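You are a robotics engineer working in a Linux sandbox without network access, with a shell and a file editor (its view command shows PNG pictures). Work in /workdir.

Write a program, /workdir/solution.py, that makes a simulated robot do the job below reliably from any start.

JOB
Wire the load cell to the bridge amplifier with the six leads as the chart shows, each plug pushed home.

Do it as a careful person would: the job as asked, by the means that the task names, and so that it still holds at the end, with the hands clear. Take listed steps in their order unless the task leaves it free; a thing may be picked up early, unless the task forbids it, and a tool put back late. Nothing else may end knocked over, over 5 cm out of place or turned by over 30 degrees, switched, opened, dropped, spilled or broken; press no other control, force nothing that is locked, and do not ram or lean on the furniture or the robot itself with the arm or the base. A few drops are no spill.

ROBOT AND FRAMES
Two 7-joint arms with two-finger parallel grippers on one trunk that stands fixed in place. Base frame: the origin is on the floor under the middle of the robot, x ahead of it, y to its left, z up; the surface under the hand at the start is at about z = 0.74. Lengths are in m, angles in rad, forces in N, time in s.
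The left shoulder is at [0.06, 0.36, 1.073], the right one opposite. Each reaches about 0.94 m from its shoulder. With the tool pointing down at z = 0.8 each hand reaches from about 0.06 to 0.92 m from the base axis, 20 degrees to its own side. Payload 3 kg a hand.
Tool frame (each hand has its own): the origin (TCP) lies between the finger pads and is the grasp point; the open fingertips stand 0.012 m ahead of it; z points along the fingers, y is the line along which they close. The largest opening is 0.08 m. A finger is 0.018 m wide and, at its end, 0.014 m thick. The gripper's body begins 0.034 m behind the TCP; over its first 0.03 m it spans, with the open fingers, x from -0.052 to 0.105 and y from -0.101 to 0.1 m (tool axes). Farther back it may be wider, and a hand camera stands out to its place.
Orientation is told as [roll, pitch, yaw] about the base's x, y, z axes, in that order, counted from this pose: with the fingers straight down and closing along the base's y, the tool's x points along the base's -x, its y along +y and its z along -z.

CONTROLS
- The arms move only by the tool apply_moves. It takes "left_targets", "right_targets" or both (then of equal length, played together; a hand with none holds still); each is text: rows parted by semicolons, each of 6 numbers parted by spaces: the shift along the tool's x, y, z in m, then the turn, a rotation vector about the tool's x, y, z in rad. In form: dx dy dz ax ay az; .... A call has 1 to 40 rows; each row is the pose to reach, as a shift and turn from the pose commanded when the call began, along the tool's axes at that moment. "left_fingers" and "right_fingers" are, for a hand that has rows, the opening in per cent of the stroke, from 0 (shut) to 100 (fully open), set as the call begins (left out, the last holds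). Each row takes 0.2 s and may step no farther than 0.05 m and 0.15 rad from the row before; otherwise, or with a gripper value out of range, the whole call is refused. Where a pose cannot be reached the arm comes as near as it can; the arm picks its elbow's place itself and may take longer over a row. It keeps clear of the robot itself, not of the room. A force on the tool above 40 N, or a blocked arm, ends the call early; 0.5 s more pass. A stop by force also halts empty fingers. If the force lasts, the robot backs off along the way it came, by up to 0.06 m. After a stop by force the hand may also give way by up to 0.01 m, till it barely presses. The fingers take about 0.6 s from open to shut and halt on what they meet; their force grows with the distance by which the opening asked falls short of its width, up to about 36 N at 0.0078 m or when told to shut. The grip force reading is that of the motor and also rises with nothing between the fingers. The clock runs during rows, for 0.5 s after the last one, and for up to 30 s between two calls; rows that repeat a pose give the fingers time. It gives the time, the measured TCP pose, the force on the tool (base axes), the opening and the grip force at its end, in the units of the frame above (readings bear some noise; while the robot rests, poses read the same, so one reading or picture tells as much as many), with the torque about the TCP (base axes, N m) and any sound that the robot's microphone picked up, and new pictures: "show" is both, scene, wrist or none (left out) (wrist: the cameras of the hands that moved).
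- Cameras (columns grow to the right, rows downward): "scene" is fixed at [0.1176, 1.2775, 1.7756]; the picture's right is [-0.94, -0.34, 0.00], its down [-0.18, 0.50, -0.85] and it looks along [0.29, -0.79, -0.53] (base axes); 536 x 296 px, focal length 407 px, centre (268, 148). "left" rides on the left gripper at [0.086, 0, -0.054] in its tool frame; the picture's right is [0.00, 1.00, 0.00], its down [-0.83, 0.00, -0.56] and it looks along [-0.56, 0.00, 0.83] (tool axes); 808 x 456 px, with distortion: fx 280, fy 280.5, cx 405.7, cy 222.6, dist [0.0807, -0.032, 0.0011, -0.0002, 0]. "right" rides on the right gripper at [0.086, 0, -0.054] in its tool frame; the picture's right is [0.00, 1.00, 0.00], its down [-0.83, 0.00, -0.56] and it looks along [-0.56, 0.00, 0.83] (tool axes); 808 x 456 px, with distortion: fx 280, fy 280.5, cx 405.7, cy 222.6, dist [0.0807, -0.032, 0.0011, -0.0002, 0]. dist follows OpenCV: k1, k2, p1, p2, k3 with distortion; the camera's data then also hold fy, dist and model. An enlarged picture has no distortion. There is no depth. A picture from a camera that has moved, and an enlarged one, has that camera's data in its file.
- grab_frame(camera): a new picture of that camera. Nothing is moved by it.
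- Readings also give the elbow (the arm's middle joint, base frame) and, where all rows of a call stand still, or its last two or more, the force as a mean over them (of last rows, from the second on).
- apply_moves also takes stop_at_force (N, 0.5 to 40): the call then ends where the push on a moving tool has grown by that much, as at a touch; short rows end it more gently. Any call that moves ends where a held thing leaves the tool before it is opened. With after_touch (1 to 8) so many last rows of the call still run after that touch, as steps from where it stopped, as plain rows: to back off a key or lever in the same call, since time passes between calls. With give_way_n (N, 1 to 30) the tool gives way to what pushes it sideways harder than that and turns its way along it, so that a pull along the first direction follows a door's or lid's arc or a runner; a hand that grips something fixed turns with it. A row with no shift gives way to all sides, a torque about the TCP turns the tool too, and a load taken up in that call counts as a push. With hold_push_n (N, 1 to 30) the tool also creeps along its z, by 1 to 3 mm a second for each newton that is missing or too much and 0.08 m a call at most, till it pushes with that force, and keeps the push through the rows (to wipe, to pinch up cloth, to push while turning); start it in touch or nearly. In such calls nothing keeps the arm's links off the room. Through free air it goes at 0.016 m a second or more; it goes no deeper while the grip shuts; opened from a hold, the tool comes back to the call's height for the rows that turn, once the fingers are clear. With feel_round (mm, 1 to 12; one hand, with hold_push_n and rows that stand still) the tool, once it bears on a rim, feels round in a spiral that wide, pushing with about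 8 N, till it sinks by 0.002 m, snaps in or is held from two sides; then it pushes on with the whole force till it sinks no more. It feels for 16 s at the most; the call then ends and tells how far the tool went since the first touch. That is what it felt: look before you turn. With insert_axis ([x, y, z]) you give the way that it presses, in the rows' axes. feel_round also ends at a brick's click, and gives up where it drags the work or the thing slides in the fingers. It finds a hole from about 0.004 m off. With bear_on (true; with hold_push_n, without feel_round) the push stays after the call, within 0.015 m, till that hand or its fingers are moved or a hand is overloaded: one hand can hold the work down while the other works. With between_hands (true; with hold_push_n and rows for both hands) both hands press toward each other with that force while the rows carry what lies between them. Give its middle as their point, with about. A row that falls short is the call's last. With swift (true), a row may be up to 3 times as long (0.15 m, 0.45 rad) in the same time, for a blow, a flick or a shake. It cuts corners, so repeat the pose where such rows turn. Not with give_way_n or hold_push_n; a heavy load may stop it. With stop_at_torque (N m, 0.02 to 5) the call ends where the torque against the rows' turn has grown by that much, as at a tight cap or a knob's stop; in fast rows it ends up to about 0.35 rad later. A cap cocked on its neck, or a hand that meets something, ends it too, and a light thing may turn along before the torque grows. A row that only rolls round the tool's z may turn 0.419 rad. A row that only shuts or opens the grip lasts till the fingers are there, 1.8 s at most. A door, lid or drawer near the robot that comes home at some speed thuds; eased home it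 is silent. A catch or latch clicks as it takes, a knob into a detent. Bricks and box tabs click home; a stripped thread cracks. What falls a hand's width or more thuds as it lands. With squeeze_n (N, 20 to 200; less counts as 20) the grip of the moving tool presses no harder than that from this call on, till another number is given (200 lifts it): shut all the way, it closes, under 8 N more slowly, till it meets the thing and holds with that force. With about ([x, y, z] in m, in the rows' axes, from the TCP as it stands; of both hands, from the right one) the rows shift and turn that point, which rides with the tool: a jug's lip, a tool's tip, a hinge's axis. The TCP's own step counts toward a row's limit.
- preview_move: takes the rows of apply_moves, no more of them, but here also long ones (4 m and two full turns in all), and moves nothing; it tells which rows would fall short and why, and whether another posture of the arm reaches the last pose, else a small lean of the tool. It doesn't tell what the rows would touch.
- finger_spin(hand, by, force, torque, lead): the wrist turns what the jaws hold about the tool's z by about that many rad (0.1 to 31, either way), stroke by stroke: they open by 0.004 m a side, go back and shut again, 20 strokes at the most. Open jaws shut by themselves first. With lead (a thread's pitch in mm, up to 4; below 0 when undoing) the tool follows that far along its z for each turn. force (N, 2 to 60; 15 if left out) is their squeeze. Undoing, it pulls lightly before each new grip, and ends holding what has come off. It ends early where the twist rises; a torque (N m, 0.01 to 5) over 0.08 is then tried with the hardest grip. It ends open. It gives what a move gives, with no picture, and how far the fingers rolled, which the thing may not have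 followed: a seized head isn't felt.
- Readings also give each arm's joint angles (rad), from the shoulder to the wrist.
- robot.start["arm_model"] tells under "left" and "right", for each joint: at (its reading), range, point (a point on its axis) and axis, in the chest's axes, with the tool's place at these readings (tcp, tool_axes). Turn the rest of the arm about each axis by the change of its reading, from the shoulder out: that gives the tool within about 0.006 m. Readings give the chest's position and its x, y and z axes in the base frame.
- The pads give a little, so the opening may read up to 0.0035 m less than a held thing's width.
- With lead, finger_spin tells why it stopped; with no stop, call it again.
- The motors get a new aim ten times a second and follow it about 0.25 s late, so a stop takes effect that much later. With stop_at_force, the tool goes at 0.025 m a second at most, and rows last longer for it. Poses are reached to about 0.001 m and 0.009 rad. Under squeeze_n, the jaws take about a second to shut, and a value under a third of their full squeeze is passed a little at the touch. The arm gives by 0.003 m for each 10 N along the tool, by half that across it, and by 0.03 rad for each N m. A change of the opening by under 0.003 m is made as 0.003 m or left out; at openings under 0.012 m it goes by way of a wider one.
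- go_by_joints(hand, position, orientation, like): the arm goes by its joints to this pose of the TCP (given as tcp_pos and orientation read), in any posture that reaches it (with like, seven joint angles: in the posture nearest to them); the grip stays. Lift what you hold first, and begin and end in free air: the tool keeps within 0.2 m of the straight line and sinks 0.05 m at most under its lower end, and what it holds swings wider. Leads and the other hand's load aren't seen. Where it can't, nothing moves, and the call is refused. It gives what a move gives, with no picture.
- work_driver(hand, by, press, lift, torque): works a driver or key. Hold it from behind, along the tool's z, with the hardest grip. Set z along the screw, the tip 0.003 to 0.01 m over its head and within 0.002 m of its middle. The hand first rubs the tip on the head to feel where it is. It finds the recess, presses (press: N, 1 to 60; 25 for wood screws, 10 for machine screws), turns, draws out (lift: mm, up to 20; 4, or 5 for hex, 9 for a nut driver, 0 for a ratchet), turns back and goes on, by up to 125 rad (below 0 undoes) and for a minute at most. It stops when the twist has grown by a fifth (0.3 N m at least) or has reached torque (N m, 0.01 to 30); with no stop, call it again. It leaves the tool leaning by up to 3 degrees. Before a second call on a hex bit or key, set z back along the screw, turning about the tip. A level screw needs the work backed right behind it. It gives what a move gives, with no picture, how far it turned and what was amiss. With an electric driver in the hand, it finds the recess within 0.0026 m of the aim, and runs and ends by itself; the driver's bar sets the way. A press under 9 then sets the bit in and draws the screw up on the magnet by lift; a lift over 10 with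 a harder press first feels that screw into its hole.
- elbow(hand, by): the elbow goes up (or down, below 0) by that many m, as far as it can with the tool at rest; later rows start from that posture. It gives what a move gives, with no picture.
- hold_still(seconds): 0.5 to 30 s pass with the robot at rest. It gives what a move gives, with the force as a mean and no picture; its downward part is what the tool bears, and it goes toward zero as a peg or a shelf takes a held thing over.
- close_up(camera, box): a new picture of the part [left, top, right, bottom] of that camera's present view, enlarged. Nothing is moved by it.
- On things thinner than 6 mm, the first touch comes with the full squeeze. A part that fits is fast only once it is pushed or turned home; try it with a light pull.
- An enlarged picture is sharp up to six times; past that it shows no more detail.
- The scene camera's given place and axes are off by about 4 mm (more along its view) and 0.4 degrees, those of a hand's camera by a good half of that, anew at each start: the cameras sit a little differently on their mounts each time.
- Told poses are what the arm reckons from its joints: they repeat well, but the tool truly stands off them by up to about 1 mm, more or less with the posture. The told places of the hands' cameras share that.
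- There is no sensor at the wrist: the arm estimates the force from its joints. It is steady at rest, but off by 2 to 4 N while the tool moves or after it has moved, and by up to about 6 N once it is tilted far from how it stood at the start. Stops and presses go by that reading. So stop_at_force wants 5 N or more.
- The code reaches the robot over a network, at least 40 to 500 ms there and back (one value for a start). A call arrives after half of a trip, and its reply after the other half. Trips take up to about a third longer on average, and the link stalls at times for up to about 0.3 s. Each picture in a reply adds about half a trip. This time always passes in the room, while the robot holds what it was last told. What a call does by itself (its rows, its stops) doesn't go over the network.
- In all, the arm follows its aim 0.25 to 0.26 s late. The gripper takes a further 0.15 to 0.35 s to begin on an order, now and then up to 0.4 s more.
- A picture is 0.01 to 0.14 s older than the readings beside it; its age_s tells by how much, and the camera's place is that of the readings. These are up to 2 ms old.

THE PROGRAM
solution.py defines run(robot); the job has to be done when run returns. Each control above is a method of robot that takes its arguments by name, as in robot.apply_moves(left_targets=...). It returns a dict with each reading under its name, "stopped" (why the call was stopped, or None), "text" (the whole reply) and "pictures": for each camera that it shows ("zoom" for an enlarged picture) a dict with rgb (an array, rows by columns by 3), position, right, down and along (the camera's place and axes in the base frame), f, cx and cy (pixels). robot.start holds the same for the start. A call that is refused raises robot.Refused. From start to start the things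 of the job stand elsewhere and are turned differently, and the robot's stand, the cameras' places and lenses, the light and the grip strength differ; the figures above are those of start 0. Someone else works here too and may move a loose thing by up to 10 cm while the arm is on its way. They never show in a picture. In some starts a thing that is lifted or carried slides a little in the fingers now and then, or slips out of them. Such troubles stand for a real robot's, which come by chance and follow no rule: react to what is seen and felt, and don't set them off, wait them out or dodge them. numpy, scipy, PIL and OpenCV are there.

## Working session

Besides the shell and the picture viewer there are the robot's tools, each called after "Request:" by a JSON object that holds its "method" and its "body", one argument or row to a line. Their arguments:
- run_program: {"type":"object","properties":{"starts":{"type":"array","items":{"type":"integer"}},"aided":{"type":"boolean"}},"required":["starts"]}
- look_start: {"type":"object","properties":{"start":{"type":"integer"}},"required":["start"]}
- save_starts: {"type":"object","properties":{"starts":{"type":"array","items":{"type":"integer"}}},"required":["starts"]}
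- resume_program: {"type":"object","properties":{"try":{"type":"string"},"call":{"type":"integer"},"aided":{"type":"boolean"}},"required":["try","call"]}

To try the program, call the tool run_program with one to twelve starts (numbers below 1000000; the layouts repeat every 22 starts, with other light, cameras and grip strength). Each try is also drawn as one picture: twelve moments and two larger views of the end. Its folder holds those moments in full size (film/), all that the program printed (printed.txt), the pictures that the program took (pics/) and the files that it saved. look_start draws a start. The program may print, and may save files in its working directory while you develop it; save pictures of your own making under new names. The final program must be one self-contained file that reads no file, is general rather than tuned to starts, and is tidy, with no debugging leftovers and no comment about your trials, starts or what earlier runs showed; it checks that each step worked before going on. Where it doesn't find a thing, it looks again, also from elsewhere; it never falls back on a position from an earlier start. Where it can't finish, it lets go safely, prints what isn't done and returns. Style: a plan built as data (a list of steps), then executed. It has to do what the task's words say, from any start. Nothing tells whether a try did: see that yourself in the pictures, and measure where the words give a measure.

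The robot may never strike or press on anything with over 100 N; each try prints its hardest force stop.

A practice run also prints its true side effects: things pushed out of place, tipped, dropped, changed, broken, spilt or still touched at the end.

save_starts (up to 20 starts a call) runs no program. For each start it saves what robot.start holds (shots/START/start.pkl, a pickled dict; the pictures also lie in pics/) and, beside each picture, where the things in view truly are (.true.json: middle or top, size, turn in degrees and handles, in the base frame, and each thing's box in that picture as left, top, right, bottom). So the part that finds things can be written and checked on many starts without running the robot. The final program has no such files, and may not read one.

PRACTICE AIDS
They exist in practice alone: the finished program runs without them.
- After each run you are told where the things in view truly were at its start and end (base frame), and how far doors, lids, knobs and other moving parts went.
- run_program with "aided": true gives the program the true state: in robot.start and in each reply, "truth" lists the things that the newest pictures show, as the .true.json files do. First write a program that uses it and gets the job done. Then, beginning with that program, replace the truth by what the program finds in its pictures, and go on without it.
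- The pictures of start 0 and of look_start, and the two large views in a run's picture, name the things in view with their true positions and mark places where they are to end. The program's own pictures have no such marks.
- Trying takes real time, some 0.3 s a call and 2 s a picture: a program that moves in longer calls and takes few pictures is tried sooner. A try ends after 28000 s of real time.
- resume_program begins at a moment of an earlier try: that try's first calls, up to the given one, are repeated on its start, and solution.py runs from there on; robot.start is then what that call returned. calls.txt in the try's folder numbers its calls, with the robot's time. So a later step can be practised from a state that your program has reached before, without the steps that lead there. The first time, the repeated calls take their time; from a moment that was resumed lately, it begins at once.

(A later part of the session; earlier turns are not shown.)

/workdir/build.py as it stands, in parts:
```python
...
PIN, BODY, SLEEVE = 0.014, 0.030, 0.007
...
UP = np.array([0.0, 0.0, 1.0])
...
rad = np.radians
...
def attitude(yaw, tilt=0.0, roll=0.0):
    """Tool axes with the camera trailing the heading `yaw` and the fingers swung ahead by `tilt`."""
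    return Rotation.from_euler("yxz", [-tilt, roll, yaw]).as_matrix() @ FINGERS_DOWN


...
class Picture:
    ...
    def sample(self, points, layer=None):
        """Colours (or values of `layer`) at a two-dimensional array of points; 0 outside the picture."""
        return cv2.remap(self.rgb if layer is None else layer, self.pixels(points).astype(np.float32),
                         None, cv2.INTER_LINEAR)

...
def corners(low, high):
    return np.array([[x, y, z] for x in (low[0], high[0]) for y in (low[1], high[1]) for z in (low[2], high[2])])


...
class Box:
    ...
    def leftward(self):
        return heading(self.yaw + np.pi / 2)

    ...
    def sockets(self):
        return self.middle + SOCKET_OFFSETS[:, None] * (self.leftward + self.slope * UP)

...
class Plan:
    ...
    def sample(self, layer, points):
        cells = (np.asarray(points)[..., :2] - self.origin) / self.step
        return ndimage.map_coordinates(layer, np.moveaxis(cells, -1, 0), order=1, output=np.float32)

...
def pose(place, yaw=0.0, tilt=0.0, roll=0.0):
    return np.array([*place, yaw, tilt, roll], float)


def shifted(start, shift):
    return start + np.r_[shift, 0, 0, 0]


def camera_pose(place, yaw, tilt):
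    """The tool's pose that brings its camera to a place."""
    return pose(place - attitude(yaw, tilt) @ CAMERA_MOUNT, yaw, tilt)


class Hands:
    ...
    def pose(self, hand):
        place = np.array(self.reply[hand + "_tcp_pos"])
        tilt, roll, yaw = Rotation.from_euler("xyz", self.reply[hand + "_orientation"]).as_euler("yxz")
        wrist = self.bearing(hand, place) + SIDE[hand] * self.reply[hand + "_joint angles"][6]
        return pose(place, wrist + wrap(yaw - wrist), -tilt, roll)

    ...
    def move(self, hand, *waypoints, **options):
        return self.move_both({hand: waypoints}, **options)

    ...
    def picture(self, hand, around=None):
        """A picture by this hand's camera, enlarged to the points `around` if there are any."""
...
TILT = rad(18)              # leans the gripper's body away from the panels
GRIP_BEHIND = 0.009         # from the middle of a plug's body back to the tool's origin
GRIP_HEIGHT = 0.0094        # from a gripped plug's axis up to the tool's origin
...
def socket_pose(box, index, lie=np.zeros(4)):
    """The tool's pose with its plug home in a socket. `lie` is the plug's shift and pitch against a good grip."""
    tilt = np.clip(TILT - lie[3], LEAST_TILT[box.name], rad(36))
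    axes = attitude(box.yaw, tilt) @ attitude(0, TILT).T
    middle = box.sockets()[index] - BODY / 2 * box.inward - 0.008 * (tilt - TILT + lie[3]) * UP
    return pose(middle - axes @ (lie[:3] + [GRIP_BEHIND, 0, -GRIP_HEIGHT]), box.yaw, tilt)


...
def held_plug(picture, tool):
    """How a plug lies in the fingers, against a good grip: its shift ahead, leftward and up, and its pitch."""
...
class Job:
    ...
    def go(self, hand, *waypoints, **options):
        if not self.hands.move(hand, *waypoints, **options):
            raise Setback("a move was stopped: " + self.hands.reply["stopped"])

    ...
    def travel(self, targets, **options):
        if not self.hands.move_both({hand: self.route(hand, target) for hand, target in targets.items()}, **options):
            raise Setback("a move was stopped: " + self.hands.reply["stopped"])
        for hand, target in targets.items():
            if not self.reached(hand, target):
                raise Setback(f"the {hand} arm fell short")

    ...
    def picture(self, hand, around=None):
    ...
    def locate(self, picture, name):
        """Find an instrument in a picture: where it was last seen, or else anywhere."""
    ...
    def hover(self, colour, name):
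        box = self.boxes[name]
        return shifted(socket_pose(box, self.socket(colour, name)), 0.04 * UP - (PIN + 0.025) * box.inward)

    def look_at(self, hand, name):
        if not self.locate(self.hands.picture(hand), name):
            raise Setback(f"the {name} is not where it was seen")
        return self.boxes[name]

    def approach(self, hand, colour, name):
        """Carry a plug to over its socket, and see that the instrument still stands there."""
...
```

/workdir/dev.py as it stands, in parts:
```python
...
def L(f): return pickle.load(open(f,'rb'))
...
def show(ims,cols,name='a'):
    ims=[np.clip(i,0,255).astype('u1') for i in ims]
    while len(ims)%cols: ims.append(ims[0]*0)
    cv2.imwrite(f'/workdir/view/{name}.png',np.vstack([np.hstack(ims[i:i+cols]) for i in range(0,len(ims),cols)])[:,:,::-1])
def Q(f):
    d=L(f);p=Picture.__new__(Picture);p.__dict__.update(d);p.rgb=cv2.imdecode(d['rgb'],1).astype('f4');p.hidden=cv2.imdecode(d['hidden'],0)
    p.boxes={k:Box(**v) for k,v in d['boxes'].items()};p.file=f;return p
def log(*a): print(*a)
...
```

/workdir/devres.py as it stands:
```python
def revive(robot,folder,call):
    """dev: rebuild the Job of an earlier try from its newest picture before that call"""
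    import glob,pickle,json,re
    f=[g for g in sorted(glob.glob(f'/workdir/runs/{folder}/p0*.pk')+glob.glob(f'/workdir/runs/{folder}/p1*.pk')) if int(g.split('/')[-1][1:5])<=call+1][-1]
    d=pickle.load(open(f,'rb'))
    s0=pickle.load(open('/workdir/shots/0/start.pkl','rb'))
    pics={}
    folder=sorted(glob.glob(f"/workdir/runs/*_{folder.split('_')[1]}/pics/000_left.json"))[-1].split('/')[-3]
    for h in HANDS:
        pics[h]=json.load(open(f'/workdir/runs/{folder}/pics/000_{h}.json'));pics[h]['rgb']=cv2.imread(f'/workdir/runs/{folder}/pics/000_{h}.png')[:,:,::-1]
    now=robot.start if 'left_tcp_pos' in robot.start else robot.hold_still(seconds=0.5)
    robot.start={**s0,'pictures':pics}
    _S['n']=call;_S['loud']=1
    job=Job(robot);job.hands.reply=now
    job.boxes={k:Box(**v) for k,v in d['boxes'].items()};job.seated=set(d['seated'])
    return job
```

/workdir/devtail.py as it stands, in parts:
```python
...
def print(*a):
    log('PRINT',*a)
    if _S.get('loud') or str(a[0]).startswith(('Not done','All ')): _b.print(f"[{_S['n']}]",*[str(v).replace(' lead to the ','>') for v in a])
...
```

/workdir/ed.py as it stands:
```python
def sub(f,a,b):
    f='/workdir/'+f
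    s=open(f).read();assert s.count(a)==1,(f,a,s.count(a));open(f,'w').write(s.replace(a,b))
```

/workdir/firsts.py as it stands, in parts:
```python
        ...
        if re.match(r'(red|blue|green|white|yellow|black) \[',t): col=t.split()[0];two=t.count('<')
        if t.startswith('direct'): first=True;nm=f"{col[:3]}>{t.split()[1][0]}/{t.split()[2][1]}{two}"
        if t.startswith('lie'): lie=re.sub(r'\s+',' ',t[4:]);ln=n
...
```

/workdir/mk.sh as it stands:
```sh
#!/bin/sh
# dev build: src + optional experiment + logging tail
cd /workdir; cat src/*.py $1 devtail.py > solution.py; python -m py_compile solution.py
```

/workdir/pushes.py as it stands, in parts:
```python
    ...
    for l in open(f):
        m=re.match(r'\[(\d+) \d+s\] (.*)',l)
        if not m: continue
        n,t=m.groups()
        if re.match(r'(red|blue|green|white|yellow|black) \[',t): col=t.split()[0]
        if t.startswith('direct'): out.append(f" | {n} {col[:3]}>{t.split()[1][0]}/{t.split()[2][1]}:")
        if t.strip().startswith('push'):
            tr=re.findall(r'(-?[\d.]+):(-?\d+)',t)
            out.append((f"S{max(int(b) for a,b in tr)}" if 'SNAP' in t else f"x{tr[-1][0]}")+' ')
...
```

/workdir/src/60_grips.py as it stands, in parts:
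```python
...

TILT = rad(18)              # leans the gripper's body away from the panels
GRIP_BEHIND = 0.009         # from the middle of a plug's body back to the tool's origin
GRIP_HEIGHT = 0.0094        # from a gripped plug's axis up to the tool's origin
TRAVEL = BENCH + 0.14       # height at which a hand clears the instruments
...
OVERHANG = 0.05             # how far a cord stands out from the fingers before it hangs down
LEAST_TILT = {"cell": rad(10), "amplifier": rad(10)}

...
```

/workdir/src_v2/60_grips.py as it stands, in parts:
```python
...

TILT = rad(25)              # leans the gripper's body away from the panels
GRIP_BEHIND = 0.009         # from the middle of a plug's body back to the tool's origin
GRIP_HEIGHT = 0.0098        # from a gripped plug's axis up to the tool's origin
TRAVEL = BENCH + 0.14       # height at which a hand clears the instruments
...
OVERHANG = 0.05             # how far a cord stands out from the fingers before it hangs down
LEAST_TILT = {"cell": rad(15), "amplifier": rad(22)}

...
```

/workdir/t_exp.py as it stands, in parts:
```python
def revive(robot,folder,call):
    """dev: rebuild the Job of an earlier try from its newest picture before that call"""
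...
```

```bash
cd /workdir && cat > t_brace.py <<'E'
def setup(job,hand,colour,name,index):
    h=job.hands;job.socket=lambda c,n:index
    job.approach(hand,colour,name)
    job.go(hand,job.hover(colour,name),speed=0.1)
    box,here=job.look_at(hand,name),h.pose(hand)
    fingers = here[:3] + corners([0, -0.02, -0.015], [0, 0.02, 0.03]) @ attitude(*here[3:]).T
    lie,score=held_plug(h.picture(hand,fingers),here)
    print('lie',np.r_[lie[:3] * 1000, np.degrees(lie[3])].round(1),round(score,2),'yaw',np.degrees(box.yaw).round(1))
    return box,lie
class Rig:
    def __init__(s,job,hand,colour,name,index,watch=True,lift=0.0):
        s.job,s.h,s.hand,s.name,s.watch,s.colour=job,job.hands,hand,name,watch,colour
        s.box,lie=setup(job,hand,colour,name,index);box=s.box;s.inward=box.inward
        s.home=shifted(socket_pose(box,index,lie),lift*UP);s.S=box.sockets()[index];s.E=s.S+0.067*UP
        s.A=np.array([s.inward,box.leftward,UP]);s.ims=[]
        if watch: job.travel({'left':camera_pose(s.S+[-0.115,0.27,0.03],rad(-75),rad(42))})
        job.go(hand, shifted(s.home, 0.02 * UP - (PIN + 0.010) * s.inward), shifted(s.home, 0.0005*UP-(PIN + 0.006) * s.inward), speed=0.05)
        s.snaps,s.rest,s.tq=s.h.heard.count('snap'),s.h.force(hand),np.array(s.h.reply[hand+'_wrist_torque'])
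    def at(s,gap,pitch=0,up=0):
        p=shifted(s.home,(up/1000-0.029*rad(pitch))*UP-(gap/1000+0.01*rad(pitch))*s.inward);p[4]+=rad(pitch);return p
    def to(s,gap,pitch=0,up=0,speed=0.006,tag='in'):
        s.h.move(s.hand,s.at(gap,pitch,up),speed=speed);return s.st(tag)
    def force(s): return s.A@(s.h.force(s.hand)-s.rest)
    def st(s,tag):
        h,hand=s.h,s.hand
        p=h.pose(hand);e=(s.E-p[:3])@attitude(*p[3:])*1000;dt=p[4]-s.home[4];tr=''
        if s.watch:
            pic=h.picture('left',s.S+corners([-0.05,0,-0.02],[0.01,0,0.02]))
            u,v=np.meshgrid(np.arange(-0.045,0.012,0.00015),np.arange(0.016,-0.012,-0.00015))
            im=pic.sample(s.S+u[...,None]*s.inward+v[...,None]*UP).astype('u1').copy();cv2.putText(im,f"{_S['n']}",(3,14),0,0.5,(255,0,0));s.ims.append(im)
        print(tag,(s.A@(p-s.home)[:3]*1000+[10*dt,0,29*dt]).round(1),f"p{np.degrees(dt):.1f} E {e[0]:.1f} {e[2]:.1f}",s.force().round(0),f"{s.box.leftward@(h.reply[hand+'_wrist_torque']-s.tq):.2f}",'SNAP'*(h.heard.count('snap')>s.snaps))
        return h.heard.count('snap')>s.snaps
    def step(s,dx,dz,dt=0,tag='step'):
        p=s.h.pose(s.hand);arm=p[:3]-s.E
        q=shifted(p,dx/1000*s.inward+dz/1000*UP+np.cross(-s.box.leftward*rad(dt),arm));q[4]+=rad(dt);s.h.move(s.hand,q);return s.st(tag)
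    def end(s):
        s.h.move(s.hand,opening=0.02);s.h.move(s.hand,shifted(s.h.pose(s.hand),0.02*UP-0.012*s.inward),speed=0.02)
        s.h.move(s.hand,shifted(s.home,0.04*UP-0.04*s.inward),speed=0.05);s.st('off')
        b=s.job.locate(s.h.picture(s.hand),s.name)
        if b: print('box moved',(b.middle-s.box.middle).round(4),np.degrees(b.yaw-s.box.yaw).round(1))
        if s.ims:
            while len(s.ims)%4: s.ims.append(s.ims[0]*0)
            cv2.imwrite('side.png',np.vstack([np.hstack(s.ims[i:i+4]) for i in range(0,len(s.ims),4)])[:,:,::-1])
E
cat devres.py t_brace.py > t_exp.py; cat >> t_exp.py <<'E'
def run(robot):
    job=revive(robot,'036_start6',36)
    r=Rig(job,'right','green','amplifier',5)
    r.to(9,0,0.5,0.01);r.to(8,-2.5,speed=0.003);r.to(3,-2.5)
    for k in range(5): r.step(0,-1.2,tag='down')
    for k in range(10):
        if r.step(0,-0.3,0.8,'lever'): break
    r.end()
E
./mk.sh t_exp.py
```

```text
(no output)
```

Request:
{"method": "resume_program", "body": {
  "try": "036_start6",
  "call": 36,
  "aided": true
}}

```text
start 6: the program ran to its end; ended at 81 s after 48 calls; force stops 0; side effects: none; picture: runs/037_start6/film.png
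truly, at the start (base frame, m): red lead middle [0.71, 0.203, 0.742]; red plug middle [0.701, 0.315, 0.746], turned 145.0 degrees; red plug middle [0.742, 0.338, 0.746], turned -153.0 degrees; blue lead middle [0.689, -0.255, 0.742]; blue plug middle [0.651, -0.118, 0.746], turned 25.0 degrees; blue plug middle [0.697, -0.114, 0.746], turned -177.0 degrees; green lead middle [0.736, -0.047, 0.742]; green plug middle [0.667, 0.077, 0.746], turned -164.0 degrees; green plug middle [0.71, 0.093, 0.746], turned 169.0 degrees; white lead middle [0.754, -0.485, 0.742]; white plug middle [0.737, -0.344, 0.746], turned 174.0 degrees; white plug middle [0.783, -0.346, 0.746], turned 172.0 degrees; yellow lead middle [0.555, 0.28, 0.742]; yellow plug middle [0.593, 0.417, 0.746], turned 143.0 degrees; yellow plug middle [0.635, 0.397, 0.746], turned -19.0 degrees; black lead middle [0.54, -0.056, 0.742]
truly, at the end (base frame, m): red lead middle [0.71, 0.203, 0.742]; red plug middle [0.701, 0.315, 0.746], turned 145.0 degrees; red plug middle [0.742, 0.338, 0.746], turned -154.0 degrees; blue lead middle [0.689, -0.258, 0.742]; blue plug middle [0.643, -0.126, 0.746], turned 118.0 degrees; blue plug middle [0.697, -0.114, 0.746], turned 178.0 degrees; green lead middle [0.655, -0.147, 0.747]; green plug middle [0.795, -0.237, 0.779], turned -18.0 degrees; green plug middle [0.586, -0.263, 0.746], turned 8.0 degrees; white lead middle [0.754, -0.485, 0.742]; white plug middle [0.737, -0.344, 0.746], turned 174.0 degrees; white plug middle [0.783, -0.346, 0.746], turned 172.0 degrees; yellow lead middle [0.555, 0.28, 0.742]; yellow plug middle [0.593, 0.417, 0.746], turned 143.0 degrees; yellow plug middle [0.635, 0.397, 0.746], turned -19.0 degrees; black lead middle [0.54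, -0.056, 0.742]
[41] lie [ 1.8  0.1  0.2 -0.9] 0.73 yaw 0.9
[45] in [-9.4  0.4 -0.3] p-0.3 E -51.9 -43.8 [-3.  0. -4.] -0.30 
[47] in [-8.1  0.4 -0. ] p-2.5 E -48.1 -44.9 [-6.  2. -1.] -0.42 
[49] in [-4.2 -0.   0.9] p-2.5 E -44.1 -45.1 [-9.  2. -1.] -0.56 
[51] down [-3.9 -0.   0.9] p-2.3 E -44.1 -45.2 [-11.   2.   2.] -0.66 
[53] down [-3.6  0.1  0.9] p-2.0 E -44.2 -45.2 [-12.   1.   4.] -0.72 
[55] down [-3.2 -0.   0.9] p-1.9 E -43.9 -45.2 [-10.   2.   5.] -0.62 
[57] down [-2.9 -0.   0.8] p-1.8 E -43.8 -45.3 [-11.   2.   7.] -0.71 
[59] down [-2.7 -0.   0.9] p-1.5 E -43.9 -45.2 [-12.   2.   8.] -1.29 
[61] lever [-2.1  0.3  1. ] p-0.8 E -44.0 -45.1 [-16.  -0.  10.] -1.37 
[63] lever [-1.6 -0.1  0.8] p-0.1 E -44.4 -45.2 [-15.   0.   9.] -0.72 
[65] lever [-1.3  0.2  0.6] p0.8 E -45.2 -45.2 [-16.  -0.  10.] -0.79 
[67] lever [-0.9  0.1  0.5] p1.3 E -45.4 -45.1 [-16.  -1.  12.] -0.52 
[69] lever [-0.2 -0.1  0.3] p2.2 E -45.9 -45.3 [-23.  -2.  12.] -1.78 
[71] lever [ 0.1 -0.1  0.2] p2.7 E -46.1 -45.3 [-19.  -0.  11.] -0.39 
[73] lever [0.2 0.  0.4] p3.4 E -46.8 -44.9 [-22.  -0.  13.] -0.20 
[75] lever [0.3 0.1 0.4] p3.9 E -47.3 -44.6 [-25.  -2.  14.] -0.29 
[77] lever [ 1.3 -0.1  0.6] p5.0 E -47.5 -44.4 [-24.  -1.  13.] -0.25 
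[79] lever [ 3.  -0.2  0.1] p5.4 E -46.6 -45.4 [-22.  -1.  13.] -0.12 
[83] off [-40.6   0.1  39.7] p-0.1 E -68.8 4.2 [-3. -1. -2.] -0.39 
[84] box moved [ 0.0011 -0.0007 -0.0003] 0.7
```

View /workdir/runs/037_start6/side.png

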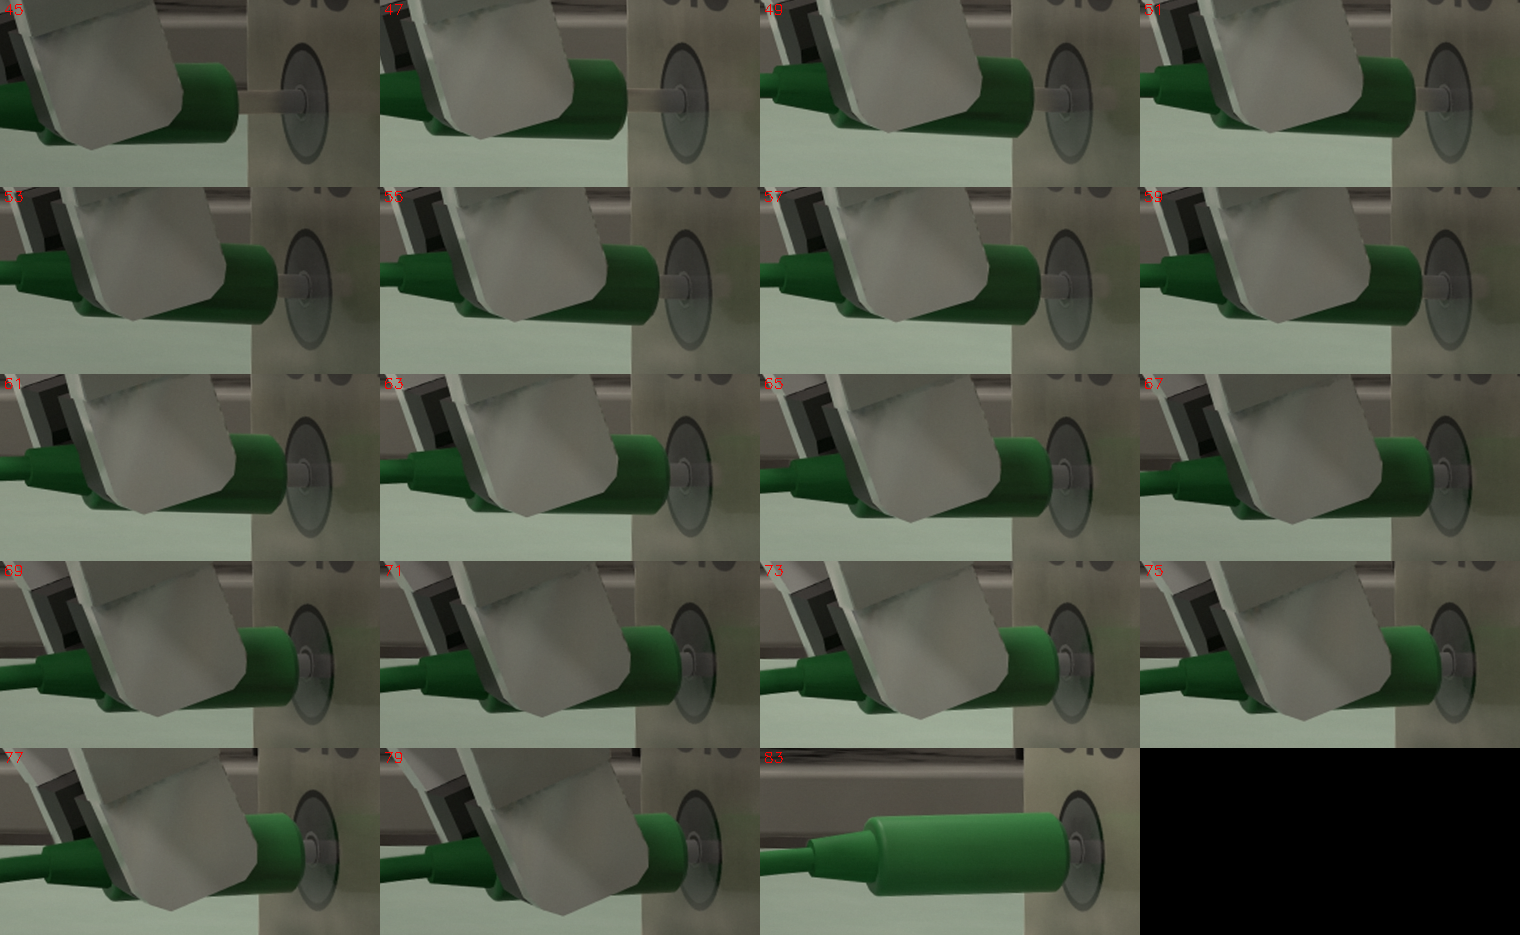

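```bash
cd /workdir && cat > t_law.py <<'E'
def press(h,hand,home,box,pitch=0,up=0,side=0,yaw=0,limit=30,step=0.8,tag=''):
    inward=box.inward;A=np.array([inward,box.leftward,UP])
    def at(gap,k=1):
        p=shifted(home,k*(up/1000-0.029*rad(pitch))*UP-(gap/1000+0.01*k*rad(pitch))*inward+k*(side/1000-0.029*rad(yaw))*box.leftward);p[4]+=k*rad(pitch);p[3]+=k*rad(yaw);return p
    h.move(hand,at(22,0),speed=0.05);h.move(hand,at(18,0),speed=0.02)
    snaps,rest=h.heard.count('snap'),h.force(hand)
    h.move(hand,at(10,0),speed=0.012);h.move(hand,at(5,1),speed=0.006);T=[];top=-99
    for k in range(30):
        miss=A@(h.pose(hand)-at(0))[:3]*1000;F=A@(h.force(hand)-rest)
        T.append(f"{-miss[0]:.1f}:{-F[0]:.0f}")
        if h.heard.count('snap')>snaps or -F[0]>limit or miss[0]>6: break
        last=F,miss
        h.move(hand,shifted(h.pose(hand),(step if -F[0]>6 else 2)/1000*inward))
    ok=h.heard.count('snap')>snaps
    print(tag,*T[:1],*T[1:-5:3],*T[-5:],'SNAP' if ok else 'NO','rest',(A@rest).round(0),'F',last[0][1:].round(0),'off',last[1][1:].round(1))
    return ok
def regrip(h,hand,box,index):
    home=socket_pose(box,index)
    h.move(hand,shifted(h.pose(hand),-0.005*box.inward),speed=0.01)
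    h.move(hand,opening=0.02)
    for k in range(3): h.move(hand,home,speed=0.02)
    h.move(hand,opening=0);home=h.pose(hand)
    h.move(hand,shifted(home,-0.022*box.inward),speed=0.01)
    return home
E
cat devres.py t_brace.py t_law.py > t_exp.py; cat >> t_exp.py <<'E'
def run(robot):
    job=revive(robot,'036_start6',36);h=job.hands
    box,lie=setup(job,'right','green','cell',5)
    home=socket_pose(box,5,lie)
    if not press(h,'right',home,box,tag='first'): return
    i=5
    for j,kw in [(5,{}),(4,{}),(3,{}),(2,{}),(5,{'pitch':3}),(5,{'pitch':-3}),(5,{'up':1}),(5,{'up':-1}),(5,{})]:
        home=shifted(regrip(h,'right',box,i),box.sockets()[j]-box.sockets()[i]);i=j
        if not press(h,'right',home,box,tag=f'{j} {kw}',**kw): return
E
./mk.sh t_exp.py
```

```text
(no output)
```

Request:
{"method": "resume_program", "body": {
  "try": "036_start6",
  "call": 36,
  "aided": true
}}

```text
start 6: the program ran to its end; ended at 154 s after 105 calls; force stops 0; side effects: lc green lead a is still touched; picture: runs/038_start6/film.png
truly, at the start (base frame, m): red lead middle [0.71, 0.203, 0.742]; red plug middle [0.701, 0.315, 0.746], turned 145.0 degrees; red plug middle [0.742, 0.338, 0.746], turned -153.0 degrees; blue lead middle [0.689, -0.255, 0.742]; blue plug middle [0.651, -0.118, 0.746], turned 25.0 degrees; blue plug middle [0.697, -0.114, 0.746], turned -177.0 degrees; green lead middle [0.736, -0.047, 0.742]; green plug middle [0.667, 0.077, 0.746], turned -164.0 degrees; green plug middle [0.71, 0.093, 0.746], turned 169.0 degrees; white lead middle [0.754, -0.485, 0.742]; white plug middle [0.737, -0.344, 0.746], turned 174.0 degrees; white plug middle [0.783, -0.346, 0.746], turned 172.0 degrees; yellow lead middle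 [0.555, 0.28, 0.742]; yellow plug middle [0.593, 0.417, 0.746], turned 143.0 degrees; yellow plug middle [0.635, 0.397, 0.746], turned -19.0 degrees; black lead middle [0.54, -0.056, 0.742]
truly, at the end (base frame, m): red lead middle [0.71, 0.203, 0.742]; red plug middle [0.701, 0.315, 0.746], turned 145.0 degrees; red plug middle [0.742, 0.338, 0.746], turned -154.0 degrees; blue lead middle [0.689, -0.258, 0.742]; blue plug middle [0.643, -0.126, 0.746], turned 118.0 degrees; blue plug middle [0.697, -0.114, 0.746], turned 178.0 degrees; green lead middle [0.627, -0.04, 0.747]; green plug middle [0.788, 0.097, 0.78], turned 95.0 degrees; green plug middle [0.586, -0.264, 0.746], turned -5.0 degrees; white lead middle [0.754, -0.485, 0.742]; white plug middle [0.737, -0.344, 0.746], turned 174.0 degrees; white plug middle [0.783, -0.346, 0.746], turned 172.0 degrees; yellow lead middle [0.555, 0.28, 0.742]; yellow plug middle [0.593, 0.417, 0.746], turned 143.0 degrees; yellow plug middle [0.635, 0.397, 0.746], turned -19.0 degrees; black lead middle [0.539, -0.055, 0.742]
[41] lie [ 2.   0.1  0.  -0.6] 0.79 yaw 1.4
[56] first 6.4:5 4.1:6 2.4:11 1.2:17 0.9:18 -0.6:15 -0.9:16 -2.5:15 SNAP rest [-1.  1. -0.] F [-4.  2.] off [ 0.5 -0.1]
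[80] 5 {} 6.1:4 5.2:8 3.8:13 3.4:18 3.0:22 1.9:22 1.6:22 0.5:22 -0.3:22 SNAP rest [-0. -0.  1.] F [-5.  3.] off [ 0.9 -0.4]
[100] 4 {} 5.6:9 5.3:10 4.2:15 3.6:18 2.5:16 2.5:16 1.5:17 1.0:18 SNAP rest [0. 1. 0.] F [-4.  3.] off [0.2 0.1]
[141] 3 {} 5.1:5 4.4:10 2.8:15 2.1:13 1.7:13 1.4:11 1.3:11 1.2:11 1.0:13 0.6:13 0.6:13 0.5:13 0.5:14 0.4:10 NO rest [-1. -0.  0.] F [ 9. -3.] off [-0.6  0.3]
```

```bash
cd /workdir
python - <<'E'
from ed import sub
sub('src/60_grips.py','TILT = rad(18)','TILT = rad(25)')
sub('src/60_grips.py','GRIP_HEIGHT = 0.0094','GRIP_HEIGHT = 0.0098')
sub('src/60_grips.py','{"cell": rad(10), "amplifier": rad(10)}','{"cell": rad(15), "amplifier": rad(22)}')
E
cat >> t_brace.py <<'E'
def edge(s): p=s.h.pose(s.hand);return (s.E-p[:3])@attitude(*p[3:])
def rest_pose(s,tilt,ex,ez):
    p=s.h.pose(s.hand);q=pose(s.E-attitude(s.box.yaw,rad(tilt))@[ex,0,ez],s.box.yaw,rad(tilt))
    return shifted(q,s.side*s.box.leftward)
def settle(s,target,n=5,tol=0.00025):
    for k in range(n):
        p=s.h.pose(s.hand)
        if k and abs(p-target)[:3].max()<tol and abs(p-target)[3:].max()<0.006: break
        s.h.move(s.hand,p+(0.7 if k else 1)*(target-p),speed=0.004)
def turned(s,p,pivot,angle):
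    q=shifted(p,np.cross(-s.box.leftward*rad(angle),p[:3]-pivot));q[4]+=rad(angle);return q
def barrier(s,limit=10):
    s.h.move(s.hand,s.at(9,0,0.4),speed=0.01)
    for k in range(20):
        if -s.force()[0]>limit and s.inward@(s.h.pose(s.hand)-s.home)[:3]>-0.007 or s.h.heard.count('snap')>s.snaps: break
        s.h.move(s.hand,shifted(s.h.pose(s.hand),0.0013*s.inward))
    ok=s.st('barrier');s.side=s.box.leftward@(s.h.pose(s.hand)[:3]-s.S)
    s.h.move(s.hand,shifted(s.h.pose(s.hand),-0.003*s.inward),speed=0.01)
    return ok
def lever(s,H=16,N=18,n=12):
    for k in range(8):
        F=s.force()
        if F[2]>N-3: break
        s.step(0.6*(F[2]>4),-1.6,tag='down')
    for k in range(n):
        F=s.force()
        if s.step(np.clip((H+F[0])/6,-1,1),np.clip((F[2]-N)/6,-1,1),0.7,'lever'): return True
E
cat devres.py t_brace.py > t_exp.py; cat >> t_exp.py <<'E'
def run(robot):
    job=revive(robot,'029_start6',27);h=job.hands
    s=Rig(job,'right','green','amplifier',5)
    barrier(s);h.move('right',opening=0.018);s.st('open')
    h.move('right',rest_pose(s,24,-0.0455,-0.0425),speed=0.006);s.st('near')
    h.move('right',rest_pose(s,24,-0.0455,-0.048),speed=0.0025);s.st('touch');ez=edge(s)[2]
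    settle(s,rest_pose(s,24,-0.0455,ez+0.0013));s.st('set')
    h.move('right',opening=0);s.st('shut')
    settle(s,turned(s,h.pose('right'),s.S+0.005*s.inward,-3.3),2);s.st('nose')
    lever(s)
    s.end()
E
./mk.sh t_exp.py
```

```text
(no output)
```

Request:
{"method": "resume_program", "body": {
  "try": "029_start6",
  "call": 27
}}

```text
start 6: the program ran to its end; ended at 86 s after 58 calls; force stops 0; side effects: none; picture: runs/039_start6/film.png
truly, at the start (base frame, m): red lead middle [0.71, 0.203, 0.742]; red plug middle [0.701, 0.315, 0.746], turned 145.0 degrees; red plug middle [0.742, 0.338, 0.746], turned -153.0 degrees; blue lead middle [0.689, -0.255, 0.742]; blue plug middle [0.651, -0.118, 0.746], turned 25.0 degrees; blue plug middle [0.697, -0.114, 0.746], turned -177.0 degrees; green lead middle [0.736, -0.047, 0.742]; green plug middle [0.667, 0.077, 0.746], turned -164.0 degrees; green plug middle [0.71, 0.093, 0.746], turned 169.0 degrees; white lead middle [0.754, -0.485, 0.742]; white plug middle [0.737, -0.344, 0.746], turned 174.0 degrees; white plug middle [0.783, -0.346, 0.746], turned 172.0 degrees; yellow lead middle [0.555, 0.28, 0.742]; yellow plug middle [0.593, 0.417, 0.746], turned 143.0 degrees; yellow plug middle [0.635, 0.397, 0.746], turned -19.0 degrees; black lead middle [0.54, -0.056, 0.742]
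truly, at the end (base frame, m): red lead middle [0.71, 0.203, 0.742]; red plug middle [0.701, 0.315, 0.746], turned 145.0 degrees; red plug middle [0.742, 0.338, 0.746], turned -153.0 degrees; blue lead middle [0.689, -0.256, 0.742]; blue plug middle [0.65, -0.12, 0.746], turned 9.0 degrees; blue plug middle [0.697, -0.114, 0.746], turned 179.0 degrees; green lead middle [0.655, -0.141, 0.747]; green plug middle [0.795, -0.236, 0.78], turned 82.0 degrees; green plug middle [0.586, -0.249, 0.746], turned 12.0 degrees; white lead middle [0.754, -0.485, 0.742]; white plug middle [0.737, -0.344, 0.746], turned 174.0 degrees; white plug middle [0.783, -0.346, 0.746], turned 172.0 degrees; yellow lead middle [0.555, 0.28, 0.742]; yellow plug middle [0.593, 0.417, 0.746], turned 143.0 degrees; yellow plug middle [0.635, 0.397, 0.746], turned -19.0 degrees; black lead middle [0.54, -0.056, 0.742]
[32] lie [ 0.5  0.2 -0.2 -0.5] 0.69 yaw 0.9
[42] barrier [-4.   0.5 -0.3] p-0.4 E -50.0 -39.7 [-10.  -0.   1.] -0.17 
[45] open [-3.8 -0.1 -0.3] p-0.3 E -50.0 -39.7 [-0.  0. -1.] -0.22 
[47] near [-0.3 -0.1 -1. ] p-1.3 E -46.1 -42.3 [ 0. -0.  0.] -0.00 
[49] touch [ 2.5  1.  -3.1] p-1.0 E -44.7 -45.2 [-4. -1.  5.] -0.52 
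[55] set [ 0.9  0.5 -2.7] p-1.4 E -45.6 -44.3 [1. 1. 0.] -0.01 
[57] shut [ 0.7  0.5 -2.8] p-1.5 E -45.6 -44.4 [1. 1. 0.] 0.03 
[60] nose [ 0.7  0.5 -2.3] p-4.7 E -41.8 -45.1 [ 3.  2. -1.] -0.18 
[62] down [ 0.6  0.6 -2.1] p-4.8 E -41.7 -44.9 [-2. -0.  3.] -0.21 
[64] down [ 0.6  0.7 -2.2] p-4.8 E -41.8 -45.0 [-3. -1.  7.] -0.04 
[66] down [ 0.6  0.7 -2.1] p-4.7 E -41.9 -44.9 [-7. -2.  9.] -0.17 
[68] down [ 0.7  0.7 -2.1] p-4.7 E -41.8 -45.0 [-10.  -2.  12.] -0.41 
[70] down [ 0.9  0.8 -2.1] p-4.4 E -41.8 -44.9 [-14.  -3.  15.] -0.35 
[72] lever [ 1.6  0.8 -2.3] p-3.8 E -42.0 -45.1 [-14.  -3.  17.] -0.47 
[74] lever [ 2.   0.9 -2.2] p-3.3 E -42.2 -45.1 [-17.  -3.  17.] -0.27 
[76] lever [ 3.3  0.8 -2.1] p-2.2 E -42.2 -45.0 [-14.  -2.  16.] -0.36 
[78] lever [ 4.1  0.6 -2.2] p-1.6 E -42.1 -45.3 [-14.  -2.  16.] -0.32 
[80] lever [ 5.   0.6 -2. ] p-0.8 E -42.2 -45.2 [-17.  -1.  18.] -0.44 SNAP
[84] off [-39.6  -0.1  40.4] p-0.4 E -65.0 12.3 [ 1.  0. -1.] -0.17 SNAP
[85] box moved [ 0.0004 -0.0004 -0.0001] -0.1
```

View /workdir/runs/039_start6/side.png

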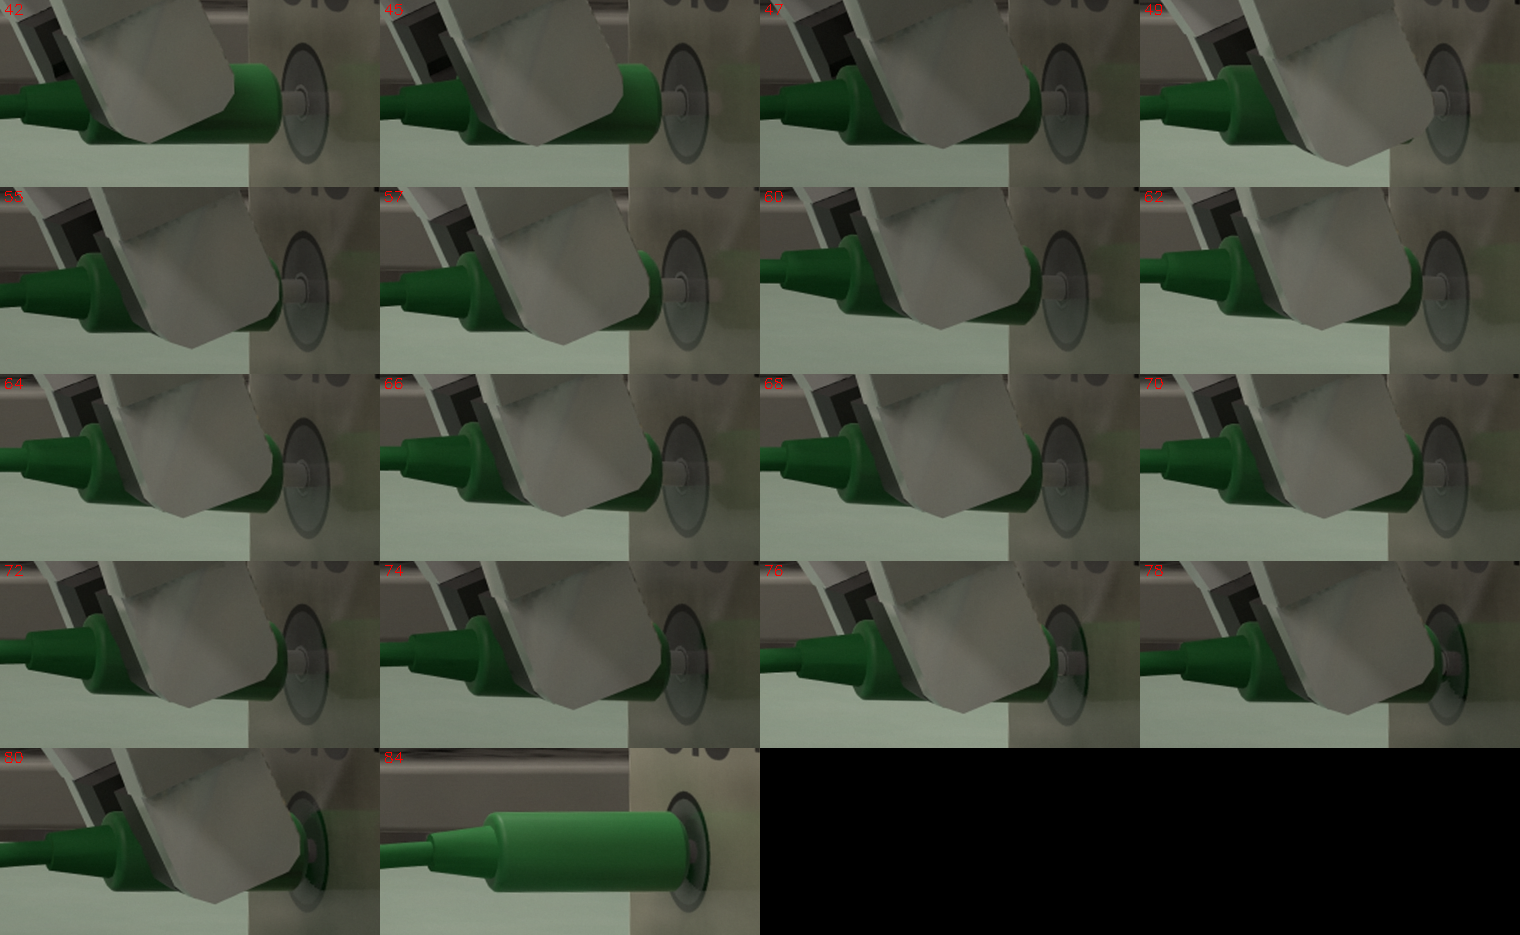

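```bash
cd /workdir
cat > /tmp/a.py <<'E'
from dev import *
import re
rows=[]
for f in sorted(glob.glob('/workdir/runs/029*/log.txt')):
    first=False;d=f[:-8]
    for l in open(f):
        m=re.match(r'\[(\d+) \d+s\] (.*)',l)
        if not m: continue
        n,t=m.groups()
        if re.match(r'(red|blue|green|white|yellow|black) \[',t): col=t.split()[0];two=t.count('<')
        if t.startswith('direct'): first=True;nm=f"{col[:3]}>{t.split()[1][0]}/{t.split()[2][1]}{two}";gr=t.split('cost')[1][:5]
        if t.startswith('lie'): lie=re.sub(r'\s+',' ',t[4:]);ln=int(n)
        if (t.strip().startswith('push') or 'askew' in t) and first:
            first=False
            tr=re.findall(r'(-?[\d.]+):(-?\d+)',t)
            p=Q(glob.glob(f'{d}/p{ln:04d}_*')[0]);tt=[x for x in (p.truth or []) if x['name']==col+' plug']
            s='';e=None
            if tt:
                x=min(tt,key=lambda x:np.linalg.norm(np.array(x['centre'])-p.pose[:3]))
                ax=attitude(*p.pose[3:])@attitude(0,TILT).T
                tl=np.r_[((np.array(x['centre'])-p.pose[:3])@ax-[GRIP_BEHIND,0,-GRIP_HEIGHT])*1000,x.get('tilt',90)-90]
                if abs(tl[0])<30: s=str(tl.round(1));e=np.r_[tl,[float(v) for v in re.findall(r'-?[\d.]+',lie)]]
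            bad=not tr or float(tr[-1][0])>6
            rows.append((bad,e))
            if bad: print(d[-7:],ln,nm,gr,'est',lie[:-1],'true',s,' '.join(a+':'+b for a,b in tr[-2:]),re.sub(r'\s+',' ',t[t.rindex('['):t.rindex(']')+1]) if tr else 'askew')
E=np.array([e for b,e in rows if e is not None and not b]);print(len(rows),len(E))
print('true mean',E[:,:4].mean(0),'sd',E[:,:4].std(0));print('est mean',E[:,4:].mean(0),E[:,4:].std(0));print('diff sd',(E[:,4:8]-E[:,:4]).std(0))
E
python /tmp/a.py
```

```text
start13 168 gre>c/l2  0.00 est [-1. 0.2 0.3 15.5] 0.6 true [ 1.1  0.  -0.3 21. ]  askew
start13 517 blu>c/l1  0.00 est [ 1. -0.3 3.5 -7.9] 0.466 true [ 1.5 -0.7  1.1 66. ] 19.7:16 [-15. -5.5 6.9]
start13 1094 whi>c/l2  0.95 est [-1. -0.4 5.3 2. ] 0.447 true [ 2.   0.1 -0.  72. ] 15.2:9 15.3:12 [-10.1 -7.3 -1.1]
start13 1287 blu>c/r1  0.00 est [ 0.2 -0.1 -2. -11.3] 0.604 true [ 4.7 -1.3 -0.4  2. ] 12.2:10 12.0:12 [-10. -6.2 0.3]
start13 1381 blu>c/l2  0.75 est [ 1.5 0.3 -0.9 3.1] 0.722 true [ 1.4 -0.  -0.5  4. ] 13.9:10 13.6:13 [-13.3 -1.1 -0.5]
start16 345 whi>a/r1  0.19 est [-1. 0.3 5.3 6.2] 0.467 true [  2.8  -0.3   3.2 -18. ] 11.8:6 11.8:11 [-10.6 -1.6 0.8]
start16 1222 whi>a/r1  0.40 est [ -0.5 0.1 -3.6 -15.9] 0.563 true [0.6 0.2 1.8 9. ]  askew
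start16 1262 bla>a/l1  0.00 est [ 1.5 0.2 -0.1 -1.1] 0.768 true  13.0:5 12.6:11 [-10.6 3.3 3.8]
_start2 27 gre>c/r2  0.70 est [-1.2 -0.3 1.1 -5.1] 0.715 true [ 6.6 -0.5 -1.   0. ] 11.3:5 10.7:10 [-9.9 -3.7 -0.6]
_start2 895 red>a/l1  0.00 est [ 1.8 0. 4.5 -4.8] 0.663 true [  3.1  -0.1   2.2 -14. ] 11.4:8 11.4:11 [-11.6 1. 1.1]
_start2 954 red>a/l1  0.04 est [ 1.8 0.3 4.2 -11.8] 0.612 true [  3.8  -0.2   2.9 -17. ] 9.0:9 9.0:11 [-10.7 0.2 2. ]
_start2 1553 red>a/l1  0.00 est [ 1.8 0. 2.6 -1.5] 0.513 true [  3.1  -1.    4.1 -20. ] 9.5:7 9.5:11 [-11.5 2.4 1.2]
_start2 1613 red>a/l1  0.00 est [ 0.2 0.6 2.9 -6.1] 0.734 true [  2.9   0.4   1.  -10. ] 11.7:8 11.7:12 [-12.5 1.6 3.6]
_start2 1787 red>a/l1  0.95 est [-0.8 0.3 1.8 12.3] 0.582 true [  3.4  -0.6   2.9 -16. ]  askew
start20 69 gre>c/r2  0.70 est [ 0.5 0.4 -2.4 -13.3] 0.62 true [ 7.  -1.4 -1.1  0. ] 15.0:13 [-13. -4. -2.4]
start20 767 blu>a/r1  0.00 est [ 2.3 0.1 5.9 -2.1] 0.467 true [ 2.6 -0.3  0.6 88. ] 17.3:7 17.3:13 [-14.2 2.7 6.2]
_start5 491 bla>c/l2  0.00 est [-0.8 0. 6.8 4.5] 0.491 true  17.3:8 16.7:14 [-12. 11.1 12.3]
_start6 388 whi>c/r2  0.00 est [-0.2 0.1 0.3 15.1] 0.672 true [ 1.  -0.3  0.8 17. ]  askew
_start9 322 whi>a/r1  1.32 est [0.2 0.3 3.2 9.6] 0.504 true [  2.9   0.3   2.4 -16. ]  askew
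121 88
true mean [ 3.0801  2.1691 -0.99    2.3409] sd [ 2.5412 15.6705  6.0894 12.6238]
est mean [ 0.9432  0.1625  0.1011 -0.3375  0.7592] [1.0454 0.1562 1.1226 2.1373 0.0808]
diff sd [ 2.1355 15.6661  6.02   12.3502]
```

```bash
cd /workdir && cat > held_data.py <<'E'
from dev import *
def data(pat='/workdir/runs/029*/p*_insert_?z.pk'):
    out=[]
    for f in sorted(glob.glob(pat)):
        d=L(f);tt=[x for x in (d['truth'] or []) if x['name'].endswith(' plug')]
        if not tt: continue
        x=min(tt,key=lambda x:np.linalg.norm(np.array(x['centre'])-d['pose'][:3]))
        ax=attitude(*d['pose'][3:])@attitude(0,TILT).T
        pit=rad(x.get('tilt',90)-90)-(d['pose'][4]-TILT)
        tl=np.r_[(np.array(x['centre'])-d['pose'][:3])@ax-[GRIP_BEHIND,0,-GRIP_HEIGHT]-0.002*np.array([np.cos(pit),0,np.sin(pit)]),pit]
        if np.linalg.norm(tl[:3])<0.015: out.append((f,x['name'].split()[0],tl))
    return out
def fmt(l): return np.r_[l[:3]*1000,np.degrees(l[3])].round(1)
if __name__=='__main__':
    D=data();pickle.dump(D,open('/workdir/sv/held.pkl','wb'));print(len(D))
E
python held_data.py; cat > /tmp/a.py <<'E'
from held_data import *
D=L('/workdir/sv/held.pkl');ims=[]
for key in ['13/p0168','13/p0517','16/p0345','t2/p0027','t2/p0895','20/p0069','t6/p0388','10/p0040','t6/p0547']:
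    for f,c,t in D:
        if key in f:
            p=Q(f);im=cv2.resize(p.rgb,(400,400*p.rgb.shape[0]//p.rgb.shape[1]));im=cv2.resize(im,(400,330));print(key,p.rgb.shape,p.f,fmt(t));cv2.putText(im,str(fmt(t)),(3,14),0,0.5,(255,0,0));ims.append(im)
show(ims,3)
E
python /tmp/a.py
```

```text
270
13/p0168 (455, 808, 3) [1129.8 1129.8] [-0.8  0.  -1.  21. ]
13/p0517 (455, 808, 3) [1129.8 1129.8] [ 0.7 -0.7 -0.8 66.3]
16/p0345 (455, 808, 3) [1129.8 1129.8] [  0.9  -0.3   3.8 -18.1]
t2/p0027 (455, 808, 3) [1129.8 1129.8] [ 4.6 -0.5 -1.  -0.1]
t2/p0895 (455, 808, 3) [1129.8 1129.8] [  1.1  -0.1   2.6 -14.2]
20/p0069 (455, 808, 3) [1129.8 1129.8] [ 5.  -1.4 -1.1  0.1]
t6/p0388 (455, 808, 3) [1129.8 1129.8] [-0.9 -0.3  0.2 16.9]
10/p0040 (455, 808, 3) [1129.8 1129.8] [ 1.2  0.1 -0.1 -0. ]
```

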